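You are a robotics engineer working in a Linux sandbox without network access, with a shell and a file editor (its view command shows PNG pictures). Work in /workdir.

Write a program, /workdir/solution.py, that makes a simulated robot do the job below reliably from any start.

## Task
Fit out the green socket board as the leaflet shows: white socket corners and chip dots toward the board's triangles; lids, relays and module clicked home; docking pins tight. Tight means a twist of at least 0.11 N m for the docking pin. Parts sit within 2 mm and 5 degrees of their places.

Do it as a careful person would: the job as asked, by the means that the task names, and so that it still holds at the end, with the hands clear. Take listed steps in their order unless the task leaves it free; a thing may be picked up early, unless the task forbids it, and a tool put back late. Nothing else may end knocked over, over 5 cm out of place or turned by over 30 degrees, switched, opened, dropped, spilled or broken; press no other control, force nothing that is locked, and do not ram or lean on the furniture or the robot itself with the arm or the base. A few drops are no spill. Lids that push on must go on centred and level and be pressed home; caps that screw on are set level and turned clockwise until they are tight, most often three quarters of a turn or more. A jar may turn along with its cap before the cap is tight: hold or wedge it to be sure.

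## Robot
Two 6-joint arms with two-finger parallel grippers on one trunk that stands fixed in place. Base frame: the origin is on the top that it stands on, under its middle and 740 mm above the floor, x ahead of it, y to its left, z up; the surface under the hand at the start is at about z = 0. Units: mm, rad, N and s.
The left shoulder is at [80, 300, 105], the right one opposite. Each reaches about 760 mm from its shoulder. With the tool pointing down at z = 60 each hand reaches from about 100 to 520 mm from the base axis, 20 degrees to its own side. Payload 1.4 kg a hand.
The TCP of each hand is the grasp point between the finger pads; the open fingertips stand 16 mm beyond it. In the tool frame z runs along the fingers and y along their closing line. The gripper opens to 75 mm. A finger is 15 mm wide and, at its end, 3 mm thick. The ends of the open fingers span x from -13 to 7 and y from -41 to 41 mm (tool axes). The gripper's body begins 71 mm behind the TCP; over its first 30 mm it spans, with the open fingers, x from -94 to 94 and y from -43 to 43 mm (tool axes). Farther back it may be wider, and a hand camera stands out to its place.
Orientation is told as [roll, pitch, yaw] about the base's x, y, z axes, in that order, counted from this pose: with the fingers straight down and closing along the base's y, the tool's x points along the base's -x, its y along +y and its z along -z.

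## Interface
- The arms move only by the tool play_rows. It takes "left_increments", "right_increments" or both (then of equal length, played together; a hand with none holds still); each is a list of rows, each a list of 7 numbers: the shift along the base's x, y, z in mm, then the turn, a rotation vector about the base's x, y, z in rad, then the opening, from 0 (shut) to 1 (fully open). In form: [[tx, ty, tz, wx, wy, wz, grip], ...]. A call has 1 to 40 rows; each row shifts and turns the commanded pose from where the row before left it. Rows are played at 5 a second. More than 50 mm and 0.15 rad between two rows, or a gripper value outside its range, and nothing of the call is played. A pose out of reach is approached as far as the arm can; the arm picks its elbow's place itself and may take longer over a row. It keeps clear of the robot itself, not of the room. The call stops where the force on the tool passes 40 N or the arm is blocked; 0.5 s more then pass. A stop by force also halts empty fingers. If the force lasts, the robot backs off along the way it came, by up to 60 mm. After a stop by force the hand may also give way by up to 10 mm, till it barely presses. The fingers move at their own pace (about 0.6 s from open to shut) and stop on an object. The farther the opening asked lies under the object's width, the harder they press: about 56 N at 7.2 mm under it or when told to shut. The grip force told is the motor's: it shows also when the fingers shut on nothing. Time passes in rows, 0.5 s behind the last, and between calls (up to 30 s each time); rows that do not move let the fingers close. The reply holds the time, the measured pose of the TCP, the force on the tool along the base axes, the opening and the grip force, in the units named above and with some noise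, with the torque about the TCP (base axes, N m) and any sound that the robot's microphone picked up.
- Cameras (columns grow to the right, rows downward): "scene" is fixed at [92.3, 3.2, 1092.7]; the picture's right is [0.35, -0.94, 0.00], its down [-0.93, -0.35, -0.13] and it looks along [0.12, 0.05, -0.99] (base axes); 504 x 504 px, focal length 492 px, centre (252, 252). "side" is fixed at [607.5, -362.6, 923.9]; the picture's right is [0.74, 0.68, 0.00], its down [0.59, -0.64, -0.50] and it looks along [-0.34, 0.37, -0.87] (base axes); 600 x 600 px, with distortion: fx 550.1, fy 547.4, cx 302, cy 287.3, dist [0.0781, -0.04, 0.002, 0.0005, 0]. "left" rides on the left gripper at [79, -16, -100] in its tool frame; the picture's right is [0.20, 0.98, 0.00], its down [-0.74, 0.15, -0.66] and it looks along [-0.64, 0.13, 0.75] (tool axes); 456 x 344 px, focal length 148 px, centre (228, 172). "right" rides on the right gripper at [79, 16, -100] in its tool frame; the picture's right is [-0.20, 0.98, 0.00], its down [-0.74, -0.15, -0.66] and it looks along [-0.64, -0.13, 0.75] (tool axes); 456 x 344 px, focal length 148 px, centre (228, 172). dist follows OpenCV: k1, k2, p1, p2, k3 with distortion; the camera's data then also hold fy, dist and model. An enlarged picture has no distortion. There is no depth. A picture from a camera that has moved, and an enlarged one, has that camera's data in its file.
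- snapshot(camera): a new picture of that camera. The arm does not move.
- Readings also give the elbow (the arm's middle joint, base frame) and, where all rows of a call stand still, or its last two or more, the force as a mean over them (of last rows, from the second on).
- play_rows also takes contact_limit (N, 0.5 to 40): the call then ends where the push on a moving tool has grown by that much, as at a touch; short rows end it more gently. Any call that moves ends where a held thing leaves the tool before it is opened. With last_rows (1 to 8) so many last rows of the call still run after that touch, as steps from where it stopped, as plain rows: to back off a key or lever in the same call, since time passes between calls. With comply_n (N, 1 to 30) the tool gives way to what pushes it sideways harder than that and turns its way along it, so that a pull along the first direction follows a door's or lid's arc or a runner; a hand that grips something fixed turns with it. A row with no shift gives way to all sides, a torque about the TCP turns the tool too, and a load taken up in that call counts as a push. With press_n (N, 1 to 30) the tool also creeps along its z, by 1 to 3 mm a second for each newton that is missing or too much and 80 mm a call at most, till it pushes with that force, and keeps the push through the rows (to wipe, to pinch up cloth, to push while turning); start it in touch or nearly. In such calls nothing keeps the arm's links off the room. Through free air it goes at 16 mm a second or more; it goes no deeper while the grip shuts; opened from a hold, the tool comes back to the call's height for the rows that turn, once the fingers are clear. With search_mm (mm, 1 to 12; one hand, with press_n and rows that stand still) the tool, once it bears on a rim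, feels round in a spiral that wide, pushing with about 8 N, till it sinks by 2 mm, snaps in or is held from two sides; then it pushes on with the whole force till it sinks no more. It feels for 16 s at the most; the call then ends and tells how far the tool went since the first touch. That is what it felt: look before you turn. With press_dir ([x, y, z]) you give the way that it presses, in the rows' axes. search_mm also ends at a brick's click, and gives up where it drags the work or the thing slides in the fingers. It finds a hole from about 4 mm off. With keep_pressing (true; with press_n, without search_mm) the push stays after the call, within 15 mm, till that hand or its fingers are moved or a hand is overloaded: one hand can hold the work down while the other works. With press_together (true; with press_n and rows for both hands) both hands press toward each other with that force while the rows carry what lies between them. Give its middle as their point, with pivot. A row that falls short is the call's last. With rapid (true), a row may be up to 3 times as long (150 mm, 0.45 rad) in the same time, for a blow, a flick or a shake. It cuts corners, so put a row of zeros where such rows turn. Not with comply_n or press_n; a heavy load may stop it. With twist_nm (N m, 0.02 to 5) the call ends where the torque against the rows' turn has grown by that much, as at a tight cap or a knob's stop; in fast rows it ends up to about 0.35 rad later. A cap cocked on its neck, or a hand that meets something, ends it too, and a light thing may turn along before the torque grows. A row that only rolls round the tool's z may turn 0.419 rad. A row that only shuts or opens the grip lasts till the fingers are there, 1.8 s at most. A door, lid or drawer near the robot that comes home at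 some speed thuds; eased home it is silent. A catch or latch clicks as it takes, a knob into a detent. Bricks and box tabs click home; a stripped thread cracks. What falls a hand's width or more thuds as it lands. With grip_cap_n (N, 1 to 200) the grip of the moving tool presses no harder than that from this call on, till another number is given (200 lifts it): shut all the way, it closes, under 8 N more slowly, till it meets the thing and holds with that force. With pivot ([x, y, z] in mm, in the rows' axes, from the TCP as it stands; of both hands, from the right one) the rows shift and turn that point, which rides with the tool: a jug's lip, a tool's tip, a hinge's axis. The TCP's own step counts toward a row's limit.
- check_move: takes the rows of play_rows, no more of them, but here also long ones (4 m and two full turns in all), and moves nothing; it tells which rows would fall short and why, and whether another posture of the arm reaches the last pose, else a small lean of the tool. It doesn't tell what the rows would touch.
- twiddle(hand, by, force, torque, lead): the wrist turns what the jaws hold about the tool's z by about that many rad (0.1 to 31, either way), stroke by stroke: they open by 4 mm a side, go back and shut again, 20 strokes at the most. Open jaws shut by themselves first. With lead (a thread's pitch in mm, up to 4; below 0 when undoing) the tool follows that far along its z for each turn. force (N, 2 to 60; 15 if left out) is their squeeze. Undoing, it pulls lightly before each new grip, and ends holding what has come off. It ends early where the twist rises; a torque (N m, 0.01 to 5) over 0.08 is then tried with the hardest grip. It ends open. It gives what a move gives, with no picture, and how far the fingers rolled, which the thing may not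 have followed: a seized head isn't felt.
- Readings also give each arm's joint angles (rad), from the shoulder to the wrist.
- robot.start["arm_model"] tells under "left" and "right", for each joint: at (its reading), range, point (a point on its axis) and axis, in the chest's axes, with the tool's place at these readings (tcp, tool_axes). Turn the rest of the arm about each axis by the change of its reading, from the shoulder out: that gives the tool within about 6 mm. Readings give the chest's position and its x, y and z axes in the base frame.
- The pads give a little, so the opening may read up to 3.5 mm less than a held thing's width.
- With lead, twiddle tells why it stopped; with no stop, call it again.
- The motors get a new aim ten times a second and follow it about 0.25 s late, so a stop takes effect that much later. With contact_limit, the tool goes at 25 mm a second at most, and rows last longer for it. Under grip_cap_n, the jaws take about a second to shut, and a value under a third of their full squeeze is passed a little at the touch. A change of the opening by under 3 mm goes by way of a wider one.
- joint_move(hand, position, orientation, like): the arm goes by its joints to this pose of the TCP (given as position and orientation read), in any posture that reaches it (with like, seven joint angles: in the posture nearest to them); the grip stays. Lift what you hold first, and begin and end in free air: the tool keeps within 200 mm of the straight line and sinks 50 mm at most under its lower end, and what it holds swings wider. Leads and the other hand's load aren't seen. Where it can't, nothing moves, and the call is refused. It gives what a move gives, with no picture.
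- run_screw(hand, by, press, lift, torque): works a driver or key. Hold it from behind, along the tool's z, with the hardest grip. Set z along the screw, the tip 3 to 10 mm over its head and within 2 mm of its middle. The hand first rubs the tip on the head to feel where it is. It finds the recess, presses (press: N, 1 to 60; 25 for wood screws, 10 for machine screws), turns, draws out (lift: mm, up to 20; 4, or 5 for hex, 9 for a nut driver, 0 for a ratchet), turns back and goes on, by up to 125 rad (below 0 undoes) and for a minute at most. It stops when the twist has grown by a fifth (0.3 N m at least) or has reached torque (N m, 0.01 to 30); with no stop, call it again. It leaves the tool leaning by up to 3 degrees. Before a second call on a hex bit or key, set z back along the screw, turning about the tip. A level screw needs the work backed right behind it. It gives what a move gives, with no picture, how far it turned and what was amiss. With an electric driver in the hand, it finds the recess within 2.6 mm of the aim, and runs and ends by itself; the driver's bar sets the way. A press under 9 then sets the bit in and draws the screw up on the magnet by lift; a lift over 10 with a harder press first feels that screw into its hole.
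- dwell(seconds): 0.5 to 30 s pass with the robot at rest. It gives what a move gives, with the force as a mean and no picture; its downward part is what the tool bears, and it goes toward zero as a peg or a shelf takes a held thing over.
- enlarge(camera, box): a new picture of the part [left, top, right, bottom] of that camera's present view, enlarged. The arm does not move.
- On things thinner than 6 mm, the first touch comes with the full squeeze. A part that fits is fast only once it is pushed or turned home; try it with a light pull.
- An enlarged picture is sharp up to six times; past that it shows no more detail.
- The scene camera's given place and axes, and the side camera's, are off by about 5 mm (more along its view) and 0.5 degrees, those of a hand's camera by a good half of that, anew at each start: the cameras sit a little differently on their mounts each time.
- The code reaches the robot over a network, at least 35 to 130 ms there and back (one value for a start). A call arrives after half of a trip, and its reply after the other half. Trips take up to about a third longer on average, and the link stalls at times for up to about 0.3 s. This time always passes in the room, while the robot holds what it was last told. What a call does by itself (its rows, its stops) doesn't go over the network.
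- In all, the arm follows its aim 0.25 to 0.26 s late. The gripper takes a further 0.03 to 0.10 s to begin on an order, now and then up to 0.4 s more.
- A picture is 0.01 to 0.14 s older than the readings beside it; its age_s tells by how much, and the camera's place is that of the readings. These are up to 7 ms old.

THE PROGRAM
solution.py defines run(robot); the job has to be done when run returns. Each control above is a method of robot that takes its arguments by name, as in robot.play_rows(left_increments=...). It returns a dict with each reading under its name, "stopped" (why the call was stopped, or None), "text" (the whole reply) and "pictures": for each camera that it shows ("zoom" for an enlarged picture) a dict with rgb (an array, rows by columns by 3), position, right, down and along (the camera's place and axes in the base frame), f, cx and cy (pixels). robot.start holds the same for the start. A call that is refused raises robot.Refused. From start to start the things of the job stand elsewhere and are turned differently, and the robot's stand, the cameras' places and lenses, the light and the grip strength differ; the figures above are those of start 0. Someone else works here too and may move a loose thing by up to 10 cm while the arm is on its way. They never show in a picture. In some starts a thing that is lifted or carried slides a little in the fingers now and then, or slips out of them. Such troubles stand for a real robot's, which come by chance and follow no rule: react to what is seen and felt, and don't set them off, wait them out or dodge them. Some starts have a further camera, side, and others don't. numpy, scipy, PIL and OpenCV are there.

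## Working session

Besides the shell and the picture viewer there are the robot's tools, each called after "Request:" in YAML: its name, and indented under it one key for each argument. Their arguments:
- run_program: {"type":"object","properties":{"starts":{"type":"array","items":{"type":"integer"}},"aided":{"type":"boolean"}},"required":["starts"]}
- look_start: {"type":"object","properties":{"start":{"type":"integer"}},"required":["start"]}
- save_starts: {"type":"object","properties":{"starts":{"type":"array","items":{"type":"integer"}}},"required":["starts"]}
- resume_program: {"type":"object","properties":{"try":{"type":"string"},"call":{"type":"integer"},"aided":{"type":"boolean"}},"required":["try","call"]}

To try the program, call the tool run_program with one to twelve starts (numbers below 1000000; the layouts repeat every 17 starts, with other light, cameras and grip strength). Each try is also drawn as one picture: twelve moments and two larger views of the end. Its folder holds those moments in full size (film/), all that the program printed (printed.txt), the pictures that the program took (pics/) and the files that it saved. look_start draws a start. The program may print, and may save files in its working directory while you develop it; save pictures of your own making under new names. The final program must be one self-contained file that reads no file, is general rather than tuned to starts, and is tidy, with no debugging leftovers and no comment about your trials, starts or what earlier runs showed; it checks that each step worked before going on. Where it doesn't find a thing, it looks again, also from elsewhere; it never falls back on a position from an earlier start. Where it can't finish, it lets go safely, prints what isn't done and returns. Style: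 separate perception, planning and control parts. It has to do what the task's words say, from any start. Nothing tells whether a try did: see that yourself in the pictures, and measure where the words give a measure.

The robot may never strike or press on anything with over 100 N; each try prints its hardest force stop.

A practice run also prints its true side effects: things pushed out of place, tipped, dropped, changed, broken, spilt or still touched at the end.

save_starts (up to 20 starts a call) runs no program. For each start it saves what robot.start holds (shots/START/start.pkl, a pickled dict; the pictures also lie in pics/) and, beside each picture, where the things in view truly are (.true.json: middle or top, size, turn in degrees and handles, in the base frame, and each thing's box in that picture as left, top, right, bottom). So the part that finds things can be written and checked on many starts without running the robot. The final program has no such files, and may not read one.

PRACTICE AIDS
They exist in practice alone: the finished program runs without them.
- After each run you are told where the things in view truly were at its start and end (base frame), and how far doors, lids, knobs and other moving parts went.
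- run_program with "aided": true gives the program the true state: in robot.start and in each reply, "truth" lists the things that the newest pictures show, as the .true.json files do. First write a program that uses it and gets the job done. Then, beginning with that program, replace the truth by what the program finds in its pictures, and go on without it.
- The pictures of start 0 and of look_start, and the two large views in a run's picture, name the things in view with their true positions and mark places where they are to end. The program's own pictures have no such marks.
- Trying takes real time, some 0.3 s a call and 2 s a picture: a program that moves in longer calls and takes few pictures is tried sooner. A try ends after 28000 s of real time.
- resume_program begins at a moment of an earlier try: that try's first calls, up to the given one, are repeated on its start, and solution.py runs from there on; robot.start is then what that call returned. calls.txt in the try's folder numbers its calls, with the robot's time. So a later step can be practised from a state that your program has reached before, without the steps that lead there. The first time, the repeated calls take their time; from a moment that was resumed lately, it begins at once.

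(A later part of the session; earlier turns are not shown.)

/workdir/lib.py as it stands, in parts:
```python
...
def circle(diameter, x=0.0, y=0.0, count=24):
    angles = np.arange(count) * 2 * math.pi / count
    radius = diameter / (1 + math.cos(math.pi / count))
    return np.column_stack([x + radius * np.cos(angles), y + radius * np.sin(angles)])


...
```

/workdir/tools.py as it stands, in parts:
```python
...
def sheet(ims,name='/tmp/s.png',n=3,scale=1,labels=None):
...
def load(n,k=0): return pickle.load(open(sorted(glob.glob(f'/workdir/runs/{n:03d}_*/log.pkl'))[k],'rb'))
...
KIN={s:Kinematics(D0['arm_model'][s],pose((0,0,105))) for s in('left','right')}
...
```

```bash
cd /workdir && cat tools.py exp/base0.py exp/m_board.py exp/m_parts.py exp/m_fing.py exp/cal.py
```

```text
import pickle,glob,numpy as np,cv2
from PIL import Image
def sheet(ims,name='/tmp/s.png',n=3,scale=1,labels=None):
    ims=[np.ascontiguousarray(i) for i in ims]
    if scale!=1: ims=[cv2.resize(i,None,fx=scale,fy=scale,interpolation=cv2.INTER_AREA if scale<1 else cv2.INTER_CUBIC) for i in ims]
    h=max(i.shape[0] for i in ims);w=max(i.shape[1] for i in ims)
    n=min(n,len(ims))
    W=np.zeros((h*((len(ims)+n-1)//n),w*n,3),np.uint8)
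    for j,i in enumerate(ims):
        if i.ndim==2:i=np.dstack([i]*3)
        i=i.copy()
        if labels is not None: cv2.putText(i,str(labels[j]),(3,14),0,0.5,(255,255,0),1)
        W[(j//n)*h:(j//n)*h+i.shape[0],(j%n)*w:(j%n)*w+i.shape[1]]=i
    Image.fromarray(W).save(name)
def load(n,k=0): return pickle.load(open(sorted(glob.glob(f'/workdir/runs/{n:03d}_*/log.pkl'))[k],'rb'))
from lib import *
def rectify(view,T_cam_obj,x0,x1,y0,y1,z,s=5,grid=10):
    xs=np.arange(x0,x1,1/s)+.5/s;ys=np.arange(y1,y0,-1/s)-.5/s
    X,Y=np.meshgrid(xs,ys);P=np.stack([X,Y,np.full_like(X,z)],-1)
    u=view.project(transform(T_cam_obj,P)).astype(np.float32)
    im=cv2.remap(view.rgb,u[...,0],u[...,1],cv2.INTER_CUBIC)
    if grid:
        o=im.copy()
        for x in range(int(np.ceil(x0/grid))*grid,int(x1)+1,grid):
            c=int(round((x-x0)*s));cv2.line(o,(c,0),(c,im.shape[0]),(255,0,255),1)
        for y in range(int(np.ceil(y0/grid))*grid,int(y1)+1,grid):
            c=int(round((y1-y)*s));cv2.line(o,(0,c),(im.shape[1],c),(255,0,255),1)
        im=cv2.addWeighted(im,.7,o,.3,0)
        for x in range(int(np.ceil(x0/grid))*grid,int(x1)+1,grid): cv2.putText(im,str(x),(int((x-x0)*s)+1,10),0,.35,(255,255,0),1)
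        for y in range(int(np.ceil(y0/grid))*grid,int(y1)+1,grid): cv2.putText(im,str(y),(0,int((y1-y)*s)-1),0,.35,(255,255,0),1)
    return im
def overlay(view,camera,items,screens=(),scale=2,base=None):
    im=cv2.resize(view.rgb,None,fx=scale,fy=scale,interpolation=cv2.INTER_CUBIC) if base is None else base
    for shape,place in items:
        o=Outline(view,camera,shape,place,screens)
        for u in np.round((o.pixels+.5)*scale-.5).astype(int):
            im[max(0,u[1]):u[1]+1+(scale<0),max(0,u[0]):u[0]+1]=(255,0,255)
            if scale>=2: im[u[1]:u[1]+2,u[0]:u[0]+2]=(255,0,255)
    return im
def fit_params(make,P,free,obs,iters=3,width=1.0,prior=1.0,verbose=True):
    """obs: list of dict(sights,place,cov,guess,screens). Joint fit of the params with the poses."""
    P=dict(P)
    for it in range(iters):
        S=make(P); D=[]
        for k in free:
            Q=dict(P);Q[k]+=1e-2; l=make(Q).lines
            D.append(((l[0][S.line]+S.share[:,None]*(l[1]-l[0])[S.line])-S.points)/1e-2)
        D=np.stack(D,1); n=len(free); H=np.eye(n)/prior**2; g=np.zeros(n); sup=[]
        for o in obs:
            f=fit_shape(S,o.get('guess',o['place']),o['cov'],o['sights'],o.get('screens',()),start=o['place'],widths=(width*1.5,width)); o['place']=f.pose; o['support']=f.support; sup.append(f.support)
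            A=np.zeros((6+n,6+n));A[:6,:6]=np.linalg.inv(o['cov']);b=np.zeros(6+n)
            b[:6]=-A[:6,:6]@np.concatenate(difference(o.get('guess',o['place']),o['place']))
            for v,c in o['sights']:
                ol=Outline(v,c,S,f.pose,o.get('screens',()))
                if len(ol.index)<9: continue
                st,wh=ol.profiles(int(3*width)+1); m=st*np.exp(-.5*(wh/(width*1.5))**2); bi=m.argmax(1); r=np.arange(len(bi)); m=m[r,bi];wh=wh[r,bi]
                J=np.column_stack([ol.jacobian,np.einsum('nkj,nj->nk',D[ol.index]@f.pose[:3,:3].T,ol.jacobian[:,:3])])
                w=m*ol.weights/(0.3*max(15,np.sqrt(ol.weights.sum()))); A+=(J*w[:,None]).T@J; b+=(J*w[:,None]).T@wh
            K=A[6:,:6]@np.linalg.inv(A[:6,:6]); H+=A[6:,6:]-K@A[:6,6:]; g+=b[6:]-K@b[:6]
        d=np.linalg.solve(H,g)
        for k,x in zip(free,d): P[k]+=x
    sd=np.sqrt(np.diag(np.linalg.inv(H)))
    if verbose: print('support %.2f'%np.mean(sup),' '.join(f'{k}={P[k]:.2f}({s:.2f})' for k,s in zip(free,sd)))
    return P
D0=pickle.load(open('/workdir/shots/0/start.pkl','rb'))
KIN={s:Kinematics(D0['arm_model'][s],pose((0,0,105))) for s in('left','right')}
CAL0={'left':(np.array([-0.7,0.91,0.11,0.28,-0.61,-0.13])*DEG,np.array([1.5,0,2,-.09*DEG,.09*DEG,.04*DEG])),'right':(np.array([1.02,-0.41,1.78,-2.28,1.19,-0.69])*DEG,np.array([-1.4,1.3,.3,.34*DEG,.16*DEG,.17*DEG]))}
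def fix0(side,q): k=KIN[side]; return k.chain(q+CAL0[side][0])[0]@inverse(k.chain(q)[0])
def cam0(l): return fix0(l['side'],l['q'])@View(l['pic']).frame@twist_pose(CAL0[l['side']][1])
CAL0={'left':(np.array([-0.69,0.86,-0.23,0.65,-0.6,-0.12])*DEG,np.array([1.5,0.2,1.7,-.08*DEG,.09*DEG,.04*DEG])),'right':(np.array([1.01,-0.4,1.39,-1.93,1.22,-0.69])*DEG,np.array([-1.4,1.5,0,.36*DEG,.18*DEG,.18*DEG]))}
MOUNT={'left':twist_pose(np.array([78.8,-16.2,-100.8,-0.5995,-0.488,1.3038])),'right':twist_pose(np.array([78.8,16.2,-100.8,-0.5149,-0.6325,1.6898]))}
import pickle
class Arm0:
    def __init__(s,robot,side):
        s.r=robot; s.side=side; s.reply=robot.start
        s.k=Kinematics(robot.start['arm_model'][side],pose((0,0,105)))
        s.wide=View(robot.start['pictures'][side]); s.mount=inverse(s.pose)@s.wide.frame; s.grip=1.0
    @property
    def pose(s):
        return pose(s.reply[s.side+'_position'],Rotation.from_euler('xyz',s.reply[s.side+'_orientation']).as_matrix()@TOOL_DOWN)
    @property
    def q(s): return np.array(s.reply[s.side+'_joint angles'])[Kinematics.MOVING]
    def play(s,rows,**k):
        for i in range(0,len(rows),40):
            s.reply=s.r.play_rows(**{s.side+'_increments':[[float(x) for x in r] for r in rows[i:i+40]]},**k)
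            if s.reply['stopped']: print('STOP',s.reply['stopped']); break
        return s.reply
    def rows(s,poses):
        out=[];p=s.pose
        for n in poses:
            out.append([*np.concatenate(difference(p,n)),s.grip]);p=n
        return out
    def line(s,goal,step=25,**k):
        d,a=gap(s.pose,goal); n=max(1,math.ceil(d/step),math.ceil(a/0.12))
        return s.play(s.rows([between(s.pose,goal,(i+1)/n) for i in range(n)]),**k)
    def jpath(s,*goals):
        q=s.k.solve(s.pose);ps=[]
        for g in goals:
            q1=s.k.solve(g)
            n=1
            while True:
                c=[s.k.chain(q+(q1-q)*i/n)[0] for i in range(n+1)]
                if all(gap(a,b)[0]<38 and gap(a,b)[1]<0.135 for a,b in zip(c,c[1:])): break
                n+=1
            ps+=c[1:];q=q1
        return s.play(s.rows(ps))
    def relax(s,T,m=0.06):
        for t in range(0,80,2):
            r=unit(np.append(T[:2,3]-s.k.base,0))
            for sg in (1,-1):
                P=pose(T[:3,3],rotation(np.cross(r,EZ)*t*sg*DEG)@T[:3,:3])
                if s.k.margin(P)>m: return P
    def up(s,T,z=125):
        return s.relax(shifted(T,EZ*max(0,z-T[2,3])))
    def go(s,T,z=125):
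        a,b=s.up(s.pose,z),s.up(T,z)
        s.jpath(a,between(a,b,0) ,b,T) if False else s.jpath(a,b,T)
    def settle(s,T,n=2):
        for i in range(n):
            if gap(s.pose,T)[0]<0.7: break
            s.line(T)
    def setgrip(s,g,**k):
        s.grip=g; return s.play([[0,0,0,0,0,0,g]],**k)
    def view_pose(s,target,yaw,tilt,dist,side=0):
        R=rotation(EZ*yaw*DEG)@rotation(-EY*tilt*DEG)@rotation(EX*side*DEG)@TOOL_DOWN
        C=R@s.mount[:3,:3]
        return pose(np.array(target)-C[:,2]*dist-R@s.mount[:3,3],R)
    def zoom(s,target,radius,tag='',by=None):
        cam=s.pose@s.mount; p=transform(inverse(cam),target); u=s.wide.project(p)+.5
        h=max(28.7,radius*s.wide.focal[0]/p[2]); w=h*456/344
        h=min(h,172);w=min(w,228)
        cx=np.clip(u[0],w,456-w);cy=np.clip(u[1],h,344-h)
        r=s.r.enlarge(camera=s.side,box=[float(cx-w),float(cy-h),float(cx+w),float(cy+h)])
        LOG.append(dict(tag=tag,side=s.side,pic=r['pictures']['zoom'],tool=s.pose,q=s.q,width=s.reply[s.side+'_width'],truth=r.get('truth')))
    def snap(s,tag=''):
        r=s.r.snapshot(camera=s.side)
        LOG.append(dict(tag=tag,side=s.side,pic=r['pictures'][s.side],tool=s.pose,q=s.q,width=s.reply[s.side+'_width'],truth=r.get('truth')))
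LOG=[]
def dump(): pickle.dump(LOG,open('log.pkl','wb'))
from tools import *
PB=dict(W=232,D=152,R=9,zp=10,zt=12,pw=180,pd=150,sx=42,sy=-22,so=50.9,si=49.5,gp=18.5,gd=4,gz=19,k1=35,k2=68.5,ky=48,kw=24,kd=20,kz=22,hx=5.5,hy=4,hw=4,hd=2,iw=28,id=12,iz=20,jw=19,jd=2.6,bx=103,by=-22,bd=20,bz=20,bh=8,scx=85,scy=69.5,scd=5.5,scz=13.5,t0=27,t1=37,dp=3.6,dy=-65,dd=1.25,dr=1.8,pp=2.0,ps=1.2,z0=0)
def board(p):
    g=type('G',(),p)
    S=[block('metal',g.W,g.D,g.z0,g.zp,radius=g.R),block('green',g.pw,g.pd,g.zp,g.zt),block('black',g.iw,g.id,g.zt,g.iz,0,g.ky)]
    M=[mark(rectangle(g.jw,g.jd,0,g.ky),g.iz,-1)]
    for s in(-1,1):
        x=s*g.sx
        M+=[mark(rectangle(g.so,g.so,x,g.sy),g.zt,1),mark(rectangle(g.si,g.si,x,g.sy),g.zt,-1),mark(np.array([(x-g.t1,g.sy-g.t0),(x-g.t0,g.sy-g.t1),(x-g.t0,g.sy-g.t0)]),g.zt,1)]
        M+=[mark(circle(g.dr,x+(i-9)*g.dp,g.dy+g.dd*(1 if i%2 else -1),8),g.zt,1) for i in range(19)]
        S+=[lathe('metal',[(g.gd,g.zt),(g.gd,g.gz-1),(g.gd-1.5,g.gz)],x+k*g.gp,g.sy-k*g.gp) for k in(-1,1)]
        for kx in (g.k1,g.k2):
            S.append(block('white',g.kw,g.kd,g.zt,g.kz,s*kx,g.ky))
            M+=[mark(rectangle(g.hw,g.hd,s*kx+a*g.hx,g.ky+b*g.hy),g.kz,-1) for a in(-1,1) for b in(-1,1)]
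        S.append(lathe('brass',[(g.bd,g.zp),(g.bd,g.bz)],s*g.bx,g.by)); M.append(mark(circle(g.bh,s*g.bx,g.by),g.bz,0))
        S+=[lathe('metal',[(g.scd,g.zt),(g.scd,g.scz)],s*g.scx,k*g.scy) for k in(-1,0,1)]
    return Shape(S,M,1.5)
if __name__=='__main__':
    import time
    L=load(4); t=time.time(); S=board(PB); print(len(S.points),time.time()-t)
    B=flat_pose(365,70,0,-90*DEG); obs=[];ims=[]
    for i in range(0,64,2):
        v,v2=View(L[i]['pic']),View(L[i+1]['pic']); t=time.time()
        c=[]
        for yaw in (-4,0,4):
          for sc,p in slide_shape(S,nudged(B,np.array([0,0,0,0,0,yaw*DEG])),v,v.frame,30,count=2): c.append((sc,p))
        c.sort(key=lambda x:-x[0])
        fs=[fit_shape(S,p,spread(10,5*DEG),[(v,v.frame)],widths=(6,4,2.5,1.5,1)) for sc,p in c[:3]]
        f=max(fs,key=lambda f:f.support)
        f=fit_shape(S,f.pose,spread(10,5*DEG),[(v,v.frame),(v2,v2.frame)],widths=(2.5,1.5,1))
        print(i,[round(x.support,2) for x in fs],round(f.support,2),round(time.time()-t,1),end=' | ')
        obs.append(dict(sights=[(v,v.frame),(v2,v2.frame)],place=f.pose,cov=spread(10,5*DEG)))
    good=obs
    P=fit_params(board,PB,[k for k in PB if k not in('W','zt','pp','ps')],good,4,2.0)
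    P=fit_params(board,P,[k for k in PB if k not in('W','zt','pp','ps')],good,4,1.0)
    pickle.dump((P,[o['place'] for o in obs]),open('/tmp/board.pkl','wb')); S=board(P)
    sheet([overlay(*obs[i]['sights'][j],[(S,obs[i]['place'])]) for i,j in((0,1),(4,1),(10,0),(25,0))],n=2)
from tools import *
import sys
G=lambda p:type('G',(),p)
Q=[(1,1),(-1,1),(-1,-1),(1,-1)]
def socket(p):
    g=G(p); S=[block('brown',g.W,g.W,g.z0,g.zb,radius=g.R,bevel=g.b)]
    for a,b in Q:
        c='white' if a<0 and b<0 else 'brown'; w=g.po-g.pi; t=g.po-g.pk; 
        S+=[block(c,w,t,g.zb-1,g.H,a*(g.po+g.pi)/2,b*(g.po+g.pk)/2,bevel=g.pb),block(c,t,w,g.zb-1,g.H,a*(g.po+g.pk)/2,b*(g.po+g.pi)/2,bevel=g.pb)]
    return Shape(S,[mark(rectangle(g.pad,g.pad),g.zb,-1)])
def lid(p):
    g=G(p); h=g.W/2;w=g.win/2
    S=[block('blue',g.W,g.W,g.zb,g.H,radius=g.R,bevel=g.b)]
    for a,b in((1,0),(-1,0),(0,1),(0,-1)):
        S.append(block('black',g.lt if a else g.lw,g.lt if b else g.lw,g.z0,g.zb,a*(g.lo-g.lt/2),b*(g.lo-g.lt/2)))
    return Shape(S,[mark(rectangle(g.win,g.win),g.H,0)]+[mark(circle(g.sd,a*g.s,b*g.s,12),g.H+g.sz,0) for a,b in Q])
def sink(p):
    g=G(p); S=[block('metal',g.bw,g.bw,g.z0,g.z1),block('metal',g.W,g.W,g.z1,g.z2)]
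    xs=np.linspace(-1,1,6)*(g.W-g.f)/2
    return Shape(S+[block('metal',g.f,g.f,g.z2,g.H,x,y) for x in xs for y in xs])
def pin(p):
    g=G(p)
    return Shape([lathe('steel',[(g.d0,0),(g.d0,g.z1)]),lathe('steel',[(g.D,g.z1),(g.D,g.z2)]),lathe('steel',[(g.d,g.z2),(g.d,g.z3),(g.d4,g.z4),(g.d5,g.H)])])
def relay(p):
    g=G(p)
    return Shape([block('orange',g.W,g.D,g.z1,g.H,radius=g.R,bevel=g.b)]+[block('steel',g.bw,g.bt,g.z0,g.z1,a*g.bx,b*g.by) for a,b in Q])
def module(p):
    g=G(p)
    return Shape([block('red',g.W,g.D,g.z1,g.H,radius=g.R,bevel=g.b),block('brass',g.bw,g.bt,g.z0,g.z1)])
def chip(p):
    g=G(p)
    return Shape([block('green',g.W,g.W,g.z0,g.z1),block('black',g.w,g.w,g.z1-1,g.H,bevel=g.b)],[mark(circle(g.d,-g.c,-g.c),g.H,1)])
def tray(p):
    g=G(p)
    return Shape([block('cream',g.W,g.D,g.z0,g.H,radius=g.R,bevel=g.b)],[mark(rectangle(g.pw,g.pd,x*g.pp,g.py),g.H,-1) for x in(-1.5,-.5,.5,1.5)]+[mark(rectangle(g.sw,g.sd,0,g.sy),g.H,-1)]+[mark(circle(g.hd,x*g.hx,g.hy),g.H,-1) for x in(-1,1)],2)
def lying(c,yaw,axis,h,sg=1): return flat_pose(*c,yaw*DEG)@turn(axis,sg*90*DEG)@pose((0,0,-h/2))
J={'socket':(socket,dict(W=48,z0=0,zb=12.5,R=2,po=23.8,pi=11,pk=15.8,H=17,pad=31,b=.5,pb=.5),['z0'],[flat_pose(321,342,0,(-106+90*k)*DEG) for k in range(4)]),
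'lid':(lid,dict(W=55,zb=10,H=18,R=5,win=27,lt=2.3,lw=18,lo=27.4,z0=0,sd=4.4,s=21.2,sz=0.3,b=.6),['z0'],[flat_pose(200,9,0,153*DEG)]),
'sink':(sink,dict(W=31.5,bw=25.5,z0=0,z1=9.5,z2=13,H=27,f=3.2),['z0'],[flat_pose(498,192,0,-33*DEG)]),
'pin':(pin,dict(d0=6,z1=9,D=19.6,z2=24,d=10,z3=42,d4=8.7,z4=47,d5=3,H=52),['H','z4','d0'],[flat_pose(141,128,0,0)]),
'relay':(relay,dict(W=22,D=16,z1=7,H=31,R=1.5,bw=3,bt=.9,z0=0,bx=5.5,by=4,b=.8),['H'],[flat_pose(483,-130,0,135*DEG)]),
'black':(relay,dict(W=22,D=16,z1=7,H=31,R=1.5,bw=3,bt=.9,z0=0,bx=5.5,by=4,b=.8),['H'],[lying((277,-61,11),100+k,EY,31,s) for s in(1,-1) for k in(0,)]),
'module':(module,dict(W=26,D=12,z1=8,H=30,R=2,bw=18,bt=1.6,z0=0,b=.8),['H'],[lying((498,-205,6),94,EX,30,1)]),
'chip':(chip,dict(W=31,z0=0,z1=1.2,w=29.5,H=4,d=6.7,c=9.8,b=.5),['H'],[flat_pose(305,-132,21,90*k*DEG) for k in range(4)]),
'tray':(tray,dict(W=152,D=190,z0=0,H=11,R=7,pw=16,pd=11.4,pp=38,py=68,sw=19,sd=2.4,sy=4,hd=5.2,hx=50,hy=4,b=1),['z0'],[flat_pose(365,-168,0,-90*DEG)])}
if __name__=='__main__':
  L=load(5); ims=[]
  for name in sys.argv[1:] or J:
    make,P,fixed,places=J[name]; S=make(P); obs=[]
    for l in L:
        if l['tag']!=name: continue
        v=View(l['pic']); c=cam0(l); cov=spread(4,np.array([.5,.5,2])*DEG)
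        fs=[(fit_shape(S,g,cov,[(v,c)],start=p,widths=(6,4,2.5,1.5)),g) for g in places for _,p in slide_shape(S,g,v,c,8,count=2)]
        f,p=max(fs,key=lambda f:f[0].support); obs.append(dict(sights=[(v,c)],place=f.pose,guess=p,cov=spread(1,np.array([.3,.3,1])*DEG)))
    free=[k for k in P if k not in fixed]
    P=fit_params(make,P,free,obs,4,3,verbose=False); print(name,end=' '); P=fit_params(make,P,free,obs,4,1.2); S=make(P)
    print('   ',[(o['place'][:3,3].round(1).tolist(),round(float(o['support']),2)) for o in obs])
    ims+=[overlay(*o['sights'][0],[(S,o['place'])],scale=1) for o in (obs[1],obs[3])]
  sheet(ims,n=4)
from tools import *
PF=dict(h0=-16.5,h1=2,h2=20,h3=42,b0=-4,b1=-23,b2=-41,b3=-70,f0=7,f1=7,f2=7,f3=7,t0=2.5,t1=6,t2=15,t3=28,u0=2.5,u1=6,u2=15,u3=28,i1=0,i2=0.5,i3=1.5)
def fingers(p,w):
    S=[]
    for s in(-1,1):
        R=[[(p[f'b{k}'],s*(w/2+p.get(f'i{k}',0)),-p[f'h{k}']),(p[f'f{k}'],s*(w/2+p.get(f'i{k}',0)),-p[f'h{k}']),(p[f'f{k}'],s*(w/2+p[f't{k}']),-p[f'h{k}']),(p[f'b{k}'],s*(w/2+p[f'u{k}']),-p[f'h{k}'])] for k in range(4)]
        S+=[Solid('black',R[k],R[k+1]) for k in range(3)]
    return Shape(S)
if __name__=='__main__':
    L=load(5); ims=[]
    for i in(3,5,15,17):
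        l=L[i]; v=View(l['pic']); s=l['side']; mount=inverse(View({**D0['pictures'][s]}).frame)
        tool=pose(D0[s+'_position'],Rotation.from_euler('xyz',D0[s+'_orientation']).as_matrix()@TOOL_DOWN); c=inverse(tool)@View(D0['pictures'][s]).frame
        print(c[:3,3],l['width'],(c@twist_pose(CAL0[s][1]))[:3,3]); 
        v.rgb=np.clip(v.rgb*2.,0,255).astype(np.uint8)
        ims.append(overlay(v,c@twist_pose(CAL0[s][1]),[(fingers(PF,l['width']),np.eye(4))],scale=1))
    sheet(ims,n=4)
from tools import *
from scipy.optimize import least_squares
L=load(4); P,places=pickle.load(open('/tmp/board.pkl','rb'))
B=flat_pose(365,70,0,-90*DEG); sc=42/P['sx']
M={'left':twist_pose(np.array([78.8,-16.2,-100.8,-0.5995,-0.488,1.3038])),'right':twist_pose(np.array([78.8,16.2,-100.8,-0.5149,-0.6325,1.6898]))}
for side,rg in (('left',range(16)),('right',range(16,32))):
    k=KIN[side]; D=[]
    for i in rg:
        l=L[2*i]; v=View(l['pic']); CB=inverse(v.frame)@places[i]@pose((0,0,12)); CB[:3,3]*=sc; CB=CB@pose((0,0,-17.2))
        D.append((l['q'],{'tool':l['tool'],'cam':v.frame@inverse(M[side]),'fk':k.chain(l['q'])[0]},B@inverse(CB)))
    print('tool-fk',np.std([difference(d[1]['fk'],d[1]['tool'])[0] for d in D],0).round(2),'cam-fk',np.std([difference(d[1]['fk'],d[1]['cam'])[0] for d in D],0).round(2))
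    def res(x,mode):
        out=[]
        for q,tool,tc in D:
            T2=k.chain(q+x[:6])[0]@inverse(k.chain(q)[0])@tool[mode]
            s,r=difference(T2@M[side]@twist_pose(x[6:12]),tc); out+=[*s,*(r/DEG*4)]
        return np.r_[out,x[:6]/.05,x[6:9]/3,x[9:12]/.005]
    for mode in('tool','cam','fk'):
        f=least_squares(res,np.zeros(12),args=(mode,),x_scale=.01); r=f.fun[:96].reshape(-1,6); x=f.x
        print(mode,'rms',(r.std(0)/[1,1,1,4,4,4]).round(2),'dq',(x[:6]/DEG).round(2).tolist(),'mount',x[6:9].round(1),(x[9:12]/DEG).round(2))
```

View /workdir/start0/pics/000_scene.png

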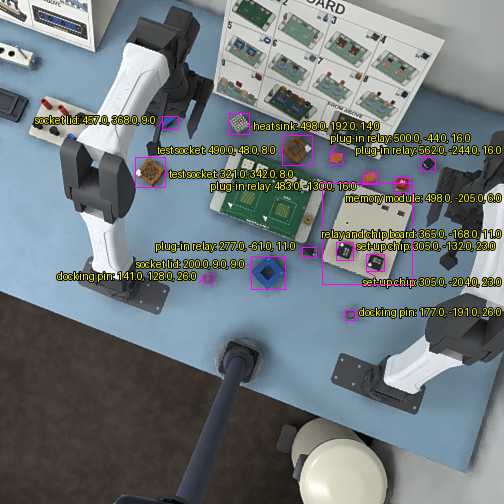

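```bash
cd /workdir && ls shots/0 shots/0/pics start0/pics && python3 -c "
import json
d=json.load(open('shots/0/pics/000_scene.true.json')) if __import__('os').path.exists('shots/0/pics/000_scene.true.json') else None
print(json.dumps(d)[:3500])
"
```

```text
shots/0:
pics
start.pkl

shots/0/pics:
000_left.json
000_left.png
000_left.true.json
000_right.json
000_right.png
000_right.true.json
000_scene.json
000_scene.png
000_scene.true.json
000_side.json
000_side.png
000_side.true.json

start0/pics:
000_left.json
000_left.png
000_right.json
000_right.png
000_scene.json
000_scene.png
000_side.json
000_side.png
{"time_s": 0.0, "things": [{"name": "test socket", "centre": [490.0, 48.0, 8.0], "size": [48.0, 48.0, 17.0], "yaw": 68.0, "tilt": 0, "foot_top_z": [0.0, 17.0], "box": [282, 135, 312, 165]}, {"name": "set-up chip", "centre": [305.0, -132.0, 23.0], "size": [31.0, 31.0, 4.0], "yaw": -180.0, "tilt": 0, "foot_top_z": [21.0, 25.0], "box": [336, 242, 353, 260]}, {"name": "heat sink", "centre": [498.0, 192.0, 14.0], "size": [32.0, 32.0, 27.0], "yaw": -33.0, "tilt": 0, "foot_top_z": [0.0, 27.0], "box": [229, 113, 249, 134]}, {"name": "test socket", "centre": [321.0, 342.0, 8.0], "size": [48.0, 48.0, 17.0], "yaw": -106.0, "tilt": 0, "foot_top_z": [0.0, 17.0], "box": [135, 157, 165, 187]}, {"name": "set-up chip", "centre": [305.0, -204.0, 23.0], "size": [31.0, 31.0, 4.0], "yaw": -90.0, "tilt": 0, "foot_top_z": [21.0, 25.0], "box": [366, 254, 384, 271]}, {"name": "heat sink", "centre": [534.0, 399.0, 14.0], "size": [32.0, 32.0, 27.0], "yaw": -66.0, "tilt": 0, "foot_top_z": [0.0, 27.0]}, {"name": "socket lid", "centre": [200.0, 9.0, 9.0], "size": [55.0, 55.0, 18.0], "yaw": 153.0, "tilt": 0, "foot_top_z": [0.0, 18.0], "box": [251, 256, 285, 289]}, {"name": "docking pin", "centre":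 [141.0, 128.0, 26.0], "size": [20.0, 20.0, 52.0], "yaw": -175.0, "tilt": 0, "foot_top_z": [0.0, 52.0], "box": [203, 274, 213, 283]}, {"name": "socket lid", "centre": [457.0, 368.0, 9.0], "size": [55.0, 55.0, 18.0], "yaw": -122.0, "tilt": 0, "foot_top_z": [0.0, 18.0], "box": [162, 116, 178, 129]}, {"name": "docking pin", "centre": [177.0, -191.0, 26.0], "size": [20.0, 20.0, 52.0], "yaw": 22.0, "tilt": 0, "foot_top_z": [0.0, 52.0], "box": [345, 310, 355, 320]}, {"name": "plug-in relay", "centre": [483.0, -130.0, 16.0], "size": [22.0, 16.0, 31.0], "yaw": 135.0, "tilt": 0, "foot_top_z": [0.0, 31.0], "box": [363, 172, 376, 184]}, {"name": "plug-in relay", "centre": [562.0, -244.0, 16.0], "size": [22.0, 16.0, 31.0], "yaw": 65.0, "tilt": 0, "foot_top_z": [0.0, 31.0], "box": [421, 157, 435, 171]}, {"name": "plug-in relay", "centre": [500.0, -44.0, 16.0], "size": [22.0, 16.0, 31.0], "yaw": -81.0, "tilt": 0, "foot_top_z": [0.0, 31.0], "box": [330, 153, 342, 164]}, {"name": "plug-in relay", "centre": [277.0, -61.0, 11.0], "size": [22.0, 16.0, 31.0], "yaw": 100.0, "tilt": 90, "foot_top_z": [0.0, 22.0], "box": [302, 247, 316, 257]}, {"name": "memory module", "centre": [498.0, -205.0, 6.0], "size": [26.0, 12.0, 30.0], "yaw": 94.0, "tilt": 90, "foot_top_z": [0.0, 12.0], "box": [395, 177, 409, 192]}, {"name": "relay and chip board", "centre": [365.0, -168.0, 11.0], "size": [152.0, 190.0, 21.0], "yaw": -90.0, "tilt": 0, "foot_top_z": [0.0, 21.0], "box": [322, 183, 412, 284]}]}
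```

```bash
cd /workdir && cat > /tmp/a.py <<'E'
from tools import *
L=load(5)
ims=[np.clip(L[i]['pic']['rgb']*1.6,0,255).astype(np.uint8) for i in (20,21,22,23,24)]+[L[3]['pic']['rgb']]
sheet(ims,n=3)
L=load(4)
sheet([L[i]['pic']['rgb'] for i in range(64,69)],'/tmp/s2.png',n=3)
E
./py /tmp/a.py
```

```text
(no output)
```

View /tmp/s.png

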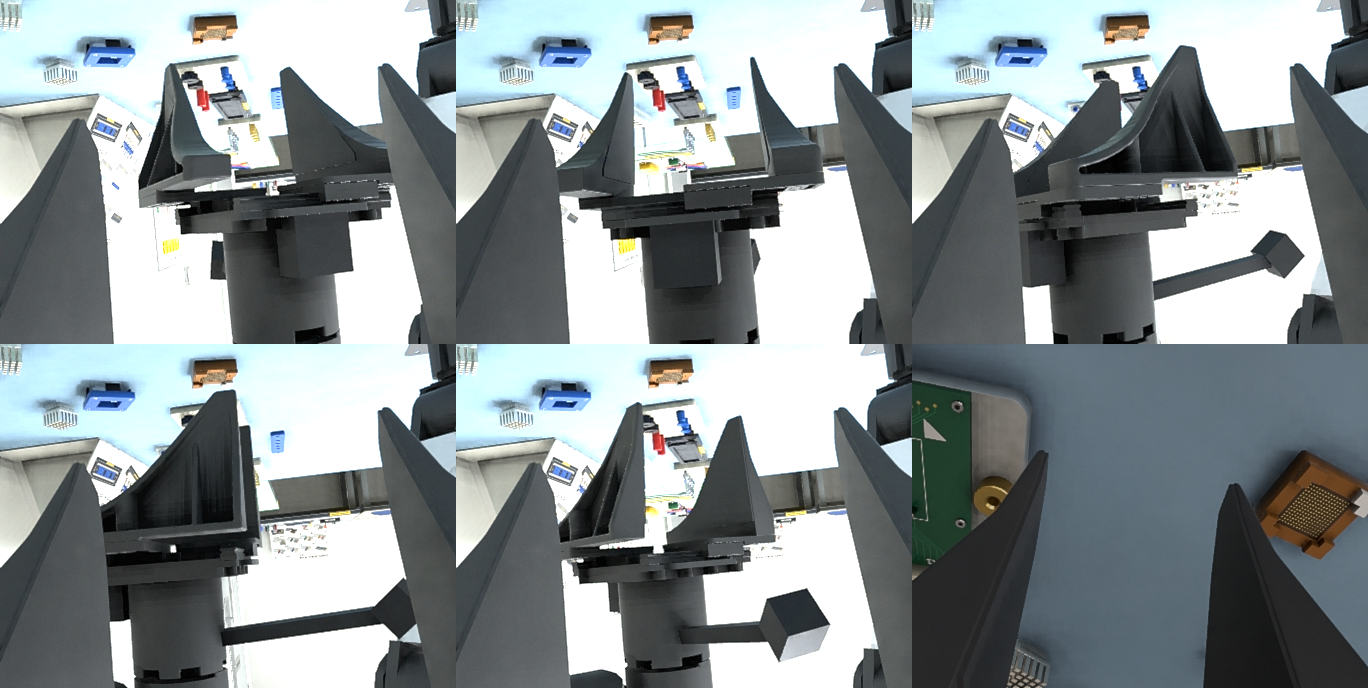

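View /tmp/s2.png

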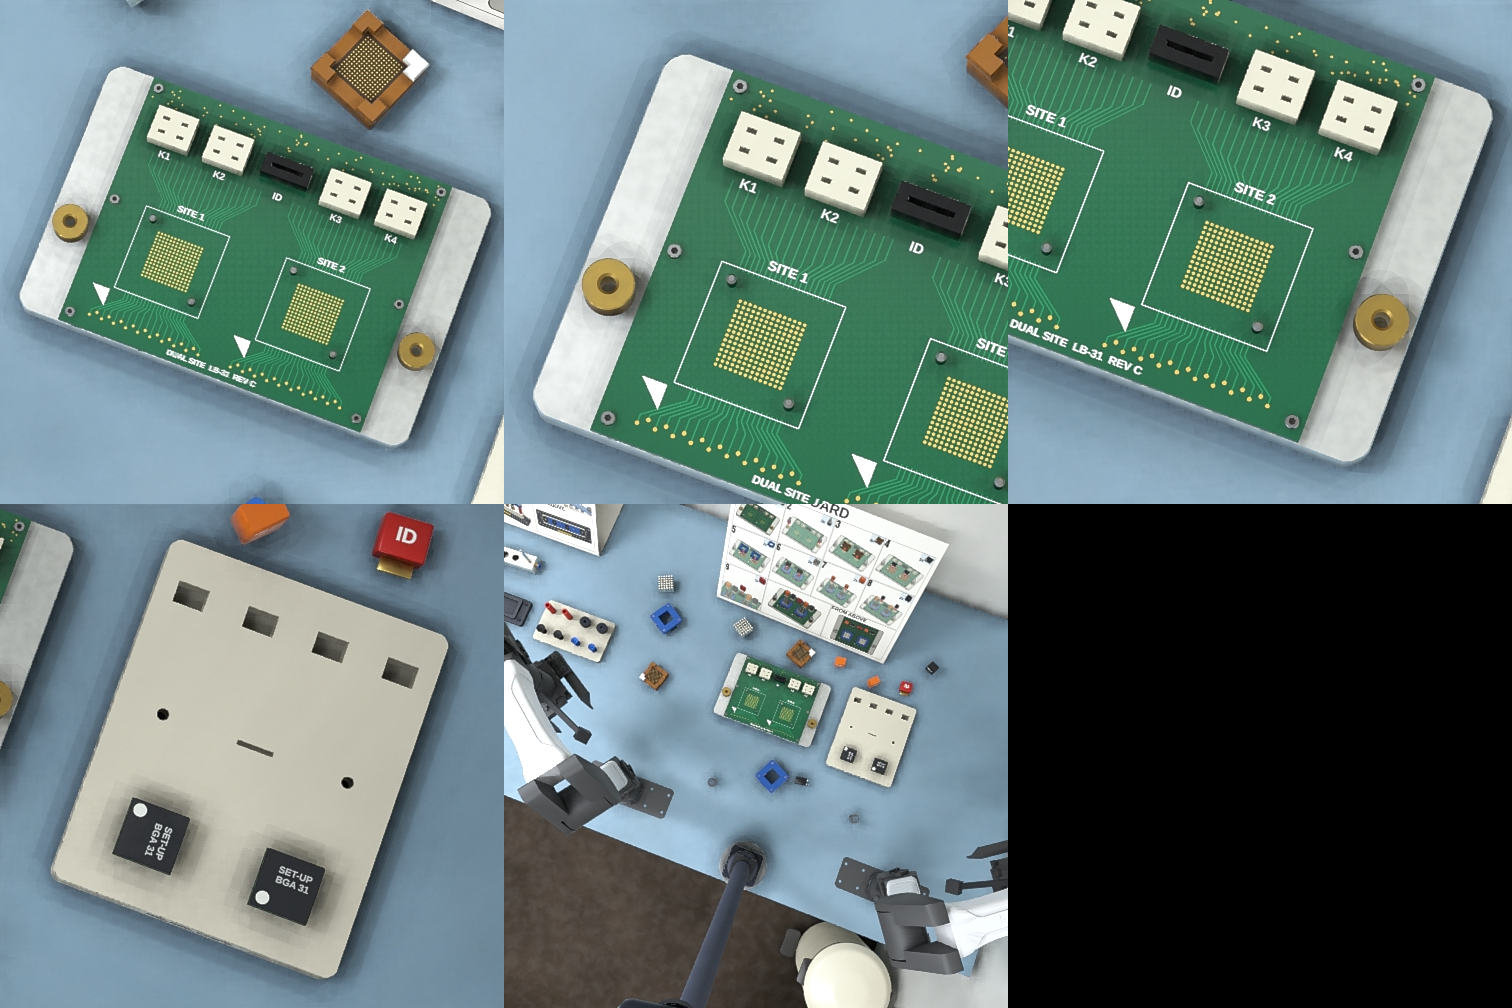

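```bash
cd /workdir && cat > /tmp/a.py <<'E'
from tools import *
import json
W=np.full((800,1300,3),255,np.uint8)
def px(x,y): return (int(650-y),int(720-x))
col={'test socket':(150,80,0),'set-up chip':(0,160,0),'heat sink':(128,128,128),'socket lid':(0,0,255),'docking pin':(0,200,200),'plug-in relay':(255,128,0),'memory module':(255,0,0)}
for s in range(17):
    d=json.load(open(f'shots/{s}/pics/000_scene.true.json'))['things']
    D=pickle.load(open(f'shots/{s}/start.pkl','rb')); p=D['pictures']['scene']
    print(s,[ (t['name'][:9],t['centre'][:2],t['yaw']) for t in d if t['name'] not in col],len(d),np.round(p['position']),round(p['f']),'side' in D['pictures'],D['left_position'],D['right_position'])
    for t in d:
        if t['name'] in col:
            cv2.circle(W,px(*t['centre'][:2]),int(t['size'][0]/3),col[t['name']],2); cv2.putText(W,str(s),px(*t['centre'][:2]),0,.35,(0,0,0))
for y in(300,-300):
    cv2.circle(W,px(60,y),8,(0,0,0),-1);cv2.circle(W,px(60,y),470,(200,200,200),1);cv2.circle(W,px(60,y),150,(200,200,200),1)
Image.fromarray(W).save('/tmp/s.png')
print(KIN['left'].limits.round(2).tolist())
E
./py /tmp/a.py
```

```text
0 [('relay and', [365.0, -168.0], -90.0)] 16 [  92.    3. 1093.] 492 True [398.7, 297.8, 131.3] [397.8, -298.0, 130.8]
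1 [('relay and', [375.0, -162.0], -95.0)] 16 [ 336.  -64. 1086.] 490 True [399.0, 297.8, 122.3] [397.8, -298.0, 130.8]
2 [('relay and', [315.0, -218.0], -90.0)] 16 [ -75.  211. 1399.] 682 True [396.6, 297.7, 132.2] [398.7, -298.1, 130.9]
3 [('relay and', [366.0, -261.0], -90.0)] 16 [ -28.  240. 1035.] 499 True [399.1, 297.8, 131.2] [398.5, -297.9, 130.7]
4 [('thumb nut', [381.0, 395.0], -90.0)] 16 [ 591.   34. 1431.] 668 True [399.6, 297.8, 115.4] [399.0, -298.0, 130.7]
5 [('relay and', [315.0, -218.0], -90.0)] 16 [  75.    6. 1045.] 451 True [397.5, 297.6, 131.7] [398.9, -297.9, 130.8]
6 [('relay and', [379.0, -246.0], -88.0)] 16 [-132.  -43. 1024.] 548 True [396.7, 297.6, 131.6] [399.1, -297.8, 130.9]
7 [('relay and', [365.0, -168.0], -90.0)] 16 [  65. -126. 1036.] 470 True [398.7, 297.9, 132.9] [397.5, -298.2, 131.5]
8 [('thumb nut', [381.0, 345.0], -90.0)] 16 [  18.  137. 1010.] 545 True [399.1, 297.8, 121.4] [223.7, -507.0, 131.2]
9 [('relay and', [381.0, -276.0], -95.0)] 16 [ -99.   34. 1041.] 686 True [398.3, 297.8, 133.7] [399.7, -298.0, 130.4]
10 [('relay and', [365.0, -268.0], -90.0)] 16 [ 127.   73. 1072.] 458 True [399.2, 297.6, 116.7] [399.7, -297.7, 130.2]
11 [('thumb nut', [381.0, 395.0], -90.0)] 16 [-138. -333. 1344.] 613 True [398.8, 297.9, 121.8] [396.7, -297.9, 131.3]
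12 [('thumb nut', [331.0, 345.0], -90.0)] 16 [ -13.   87. 1028.] 539 True [399.8, 298.0, 121.7] [397.9, -298.0, 122.1]
13 [('relay and', [348.0, -156.0], -95.0)] 16 [  94.  -47. 1063.] 442 True [399.0, 297.7, 128.8] [400.0, -298.1, 130.2]
14 [('thumb nut', [331.0, 345.0], -90.0)] 16 [-173. -180. 1381.] 692 True [399.0, 298.0, 130.9] [398.5, -297.5, 130.7]
15 [('relay and', [338.0, -173.0], -87.0)] 16 [-83.  -6. 994.] 508 True [398.3, 297.6, 131.8] [398.7, -297.7, 130.8]
16 [('relay and', [365.0, -168.0], -90.0)] 16 [ 624.   13. 1412.] 692 True [400.0, 297.8, 110.2] [398.8, -298.0, 130.8]
[[-2.58, 3.02], [-1.54, 2.06], [0.03, 3.05], [-1.54, 1.54], [0.03, 3.11], [-2.06, 2.06]]
```

View /tmp/s.png

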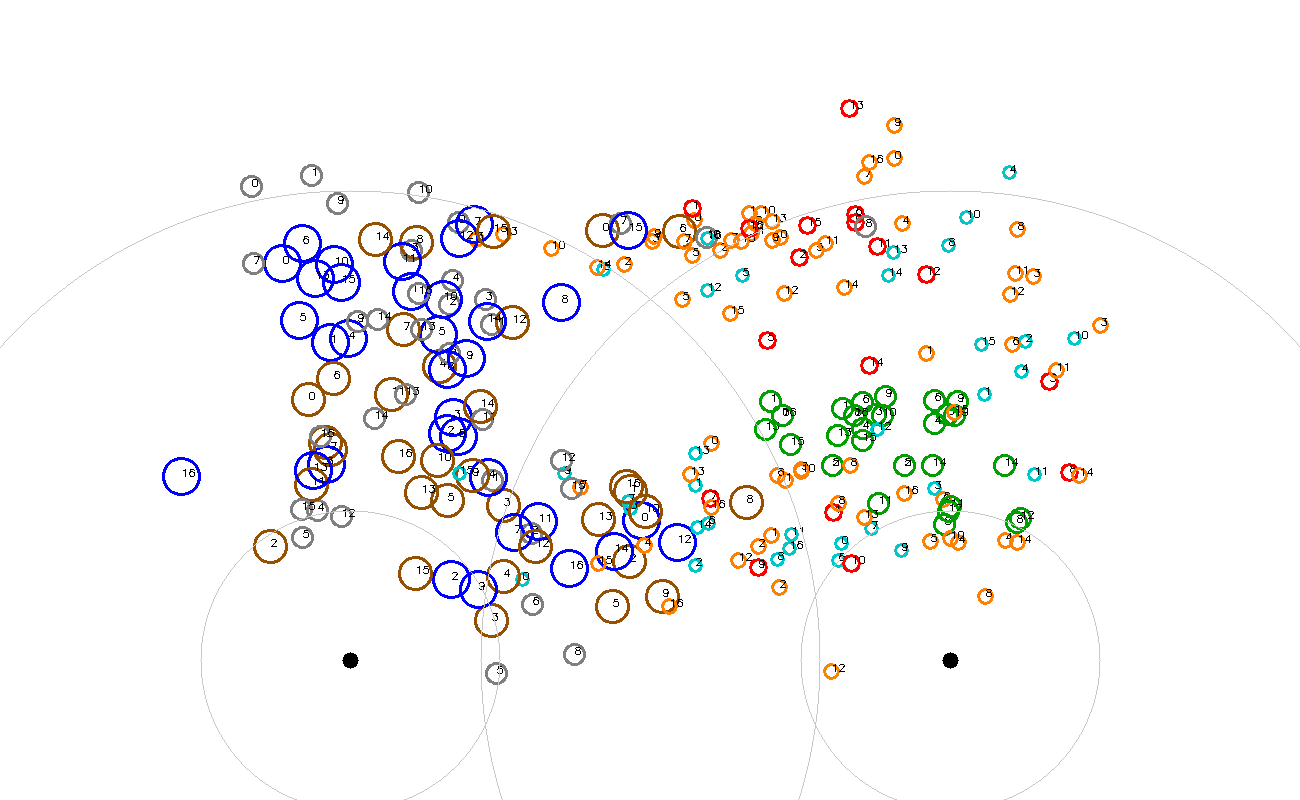

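```bash
cd /workdir && python3 - <<'E'
import json
for s in (11,13,8,0):
    for t in json.load(open(f'shots/{s}/pics/000_scene.true.json'))['things']:
        if t['tilt']: print(s,t)
import pickle
D=pickle.load(open('shots/0/start.pkl','rb'))
print([k for k in D]); print(D['arm_model']['left'])
E
ls pics runs/002_start0/pics | head -30
```

```text
11 {'name': 'docking pin', 'centre': [246.0, -384.0, 10.0], 'size': [20.0, 20.0, 52.0], 'yaw': -5.0, 'tilt': 90, 'foot_top_z': [-3.0, 22.0], 'box': [385, 370, 403, 389]}
11 {'name': 'memory module', 'centre': [474.0, -227.0, 6.0], 'size': [26.0, 12.0, 30.0], 'yaw': 49.0, 'tilt': 90, 'foot_top_z': [0.0, 12.0], 'box': [396, 256, 404, 266]}
13 {'name': 'docking pin', 'centre': [267.0, -45.0, 10.0], 'size': [20.0, 20.0, 52.0], 'yaw': 170.0, 'tilt': 90, 'foot_top_z': [-3.0, 22.0], 'box': [282, 286, 299, 301]}
13 {'name': 'memory module', 'centre': [612.0, -199.0, 6.0], 'size': [26.0, 12.0, 30.0], 'yaw': -135.0, 'tilt': 90, 'foot_top_z': [0.0, 12.0], 'box': [405, 203, 420, 216]}
8 {'name': 'plug-in relay', 'centre': [124.0, -335.0, 8.0], 'size': [22.0, 16.0, 31.0], 'yaw': 93.0, 'tilt': 90, 'foot_top_z': [0.0, 16.0], 'box': [440, 290, 454, 304]}
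8 {'name': 'memory module', 'centre': [248.0, -419.0, 6.0], 'size': [26.0, 12.0, 30.0], 'yaw': -90.0, 'tilt': 90, 'foot_top_z': [0.0, 12.0], 'box': [441, 221, 459, 237]}
0 {'name': 'plug-in relay', 'centre': [277.0, -61.0, 11.0], 'size': [22.0, 16.0, 31.0], 'yaw': 100.0, 'tilt': 90, 'foot_top_z': [0.0, 22.0], 'box': [302, 247, 316, 257]}
0 {'name': 'memory module', 'centre': [498.0, -205.0, 6.0], 'size': [26.0, 12.0, 30.0], 'yaw': 94.0, 'tilt': 90, 'foot_top_z': [0.0, 12.0], 'box': [395, 177, 409, 192]}
['stopped', 'text', 't', 'left_position', 'left_orientation', 'left_contact_force', 'left_wrist_torque', 'left_width', 'left_gripper_force', 'left_joint angles', 'left_elbow', 'right_position', 'right_orientation', 'right_contact_force', 'right_wrist_torque', 'right_width', 'right_gripper_force', 'right_joint angles', 'right_elbow', 'chest position', 'chest axes', 'pictures', 'arm_model']
{'at': [0.00401, 0.43546, 0.0, 1.26763, 1.43588, 1.56818, 0.00541], 'range': [[-2.58309, 3.01942], [-1.53589, 2.05949], [0.0, 0.0], [0.03491, 3.05433], [-1.53589, 1.53589], [0.03491, 3.10669], [-2.05949, 2.05949]], 'point': [[60.0, 300.0, -40.9], [80.0, 299.9, 0.0], [80.0, 299.9, 0.0], [191.3, 299.4, 239.4], [442.1, 298.4, 266.6], [481.8, 298.3, 192.7], [442.4, 298.4, 157.3]], 'axis': [[0.0, 0.0, -1.0], [0.004, 1.0, 0.0], [0.0, 0.0, 0.0], [0.004, 1.0, 0.0], [0.004, 1.0, 0.0], [1.0, -0.004, 0.0028], [-0.0028, 0.0027, 1.0]], 'slides': [False, False, False, False, False, False, False], 'tcp': [398.8, 297.9, 26.2], 'tool_axes': [[-1.0, -0.0014, -0.0028], [-0.0014, 1.0, -0.0027], [0.0028, -0.0027, -1.0]]}
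pics:

runs/002_start0/pics:
000_left.json
000_left.png
000_right.json
000_right.png
000_scene.json
000_scene.png
000_side.json
000_side.png
001_zoom.json
001_zoom.png
002_zoom.json
002_zoom.png
003_zoom.json
003_zoom.png
004_zoom.json
004_zoom.png
005_zoom.json
005_zoom.png
006_zoom.json
006_zoom.png
007_zoom.json
007_zoom.png
008_zoom.json
008_zoom.png
009_zoom.json
009_zoom.png
010_zoom.json
```

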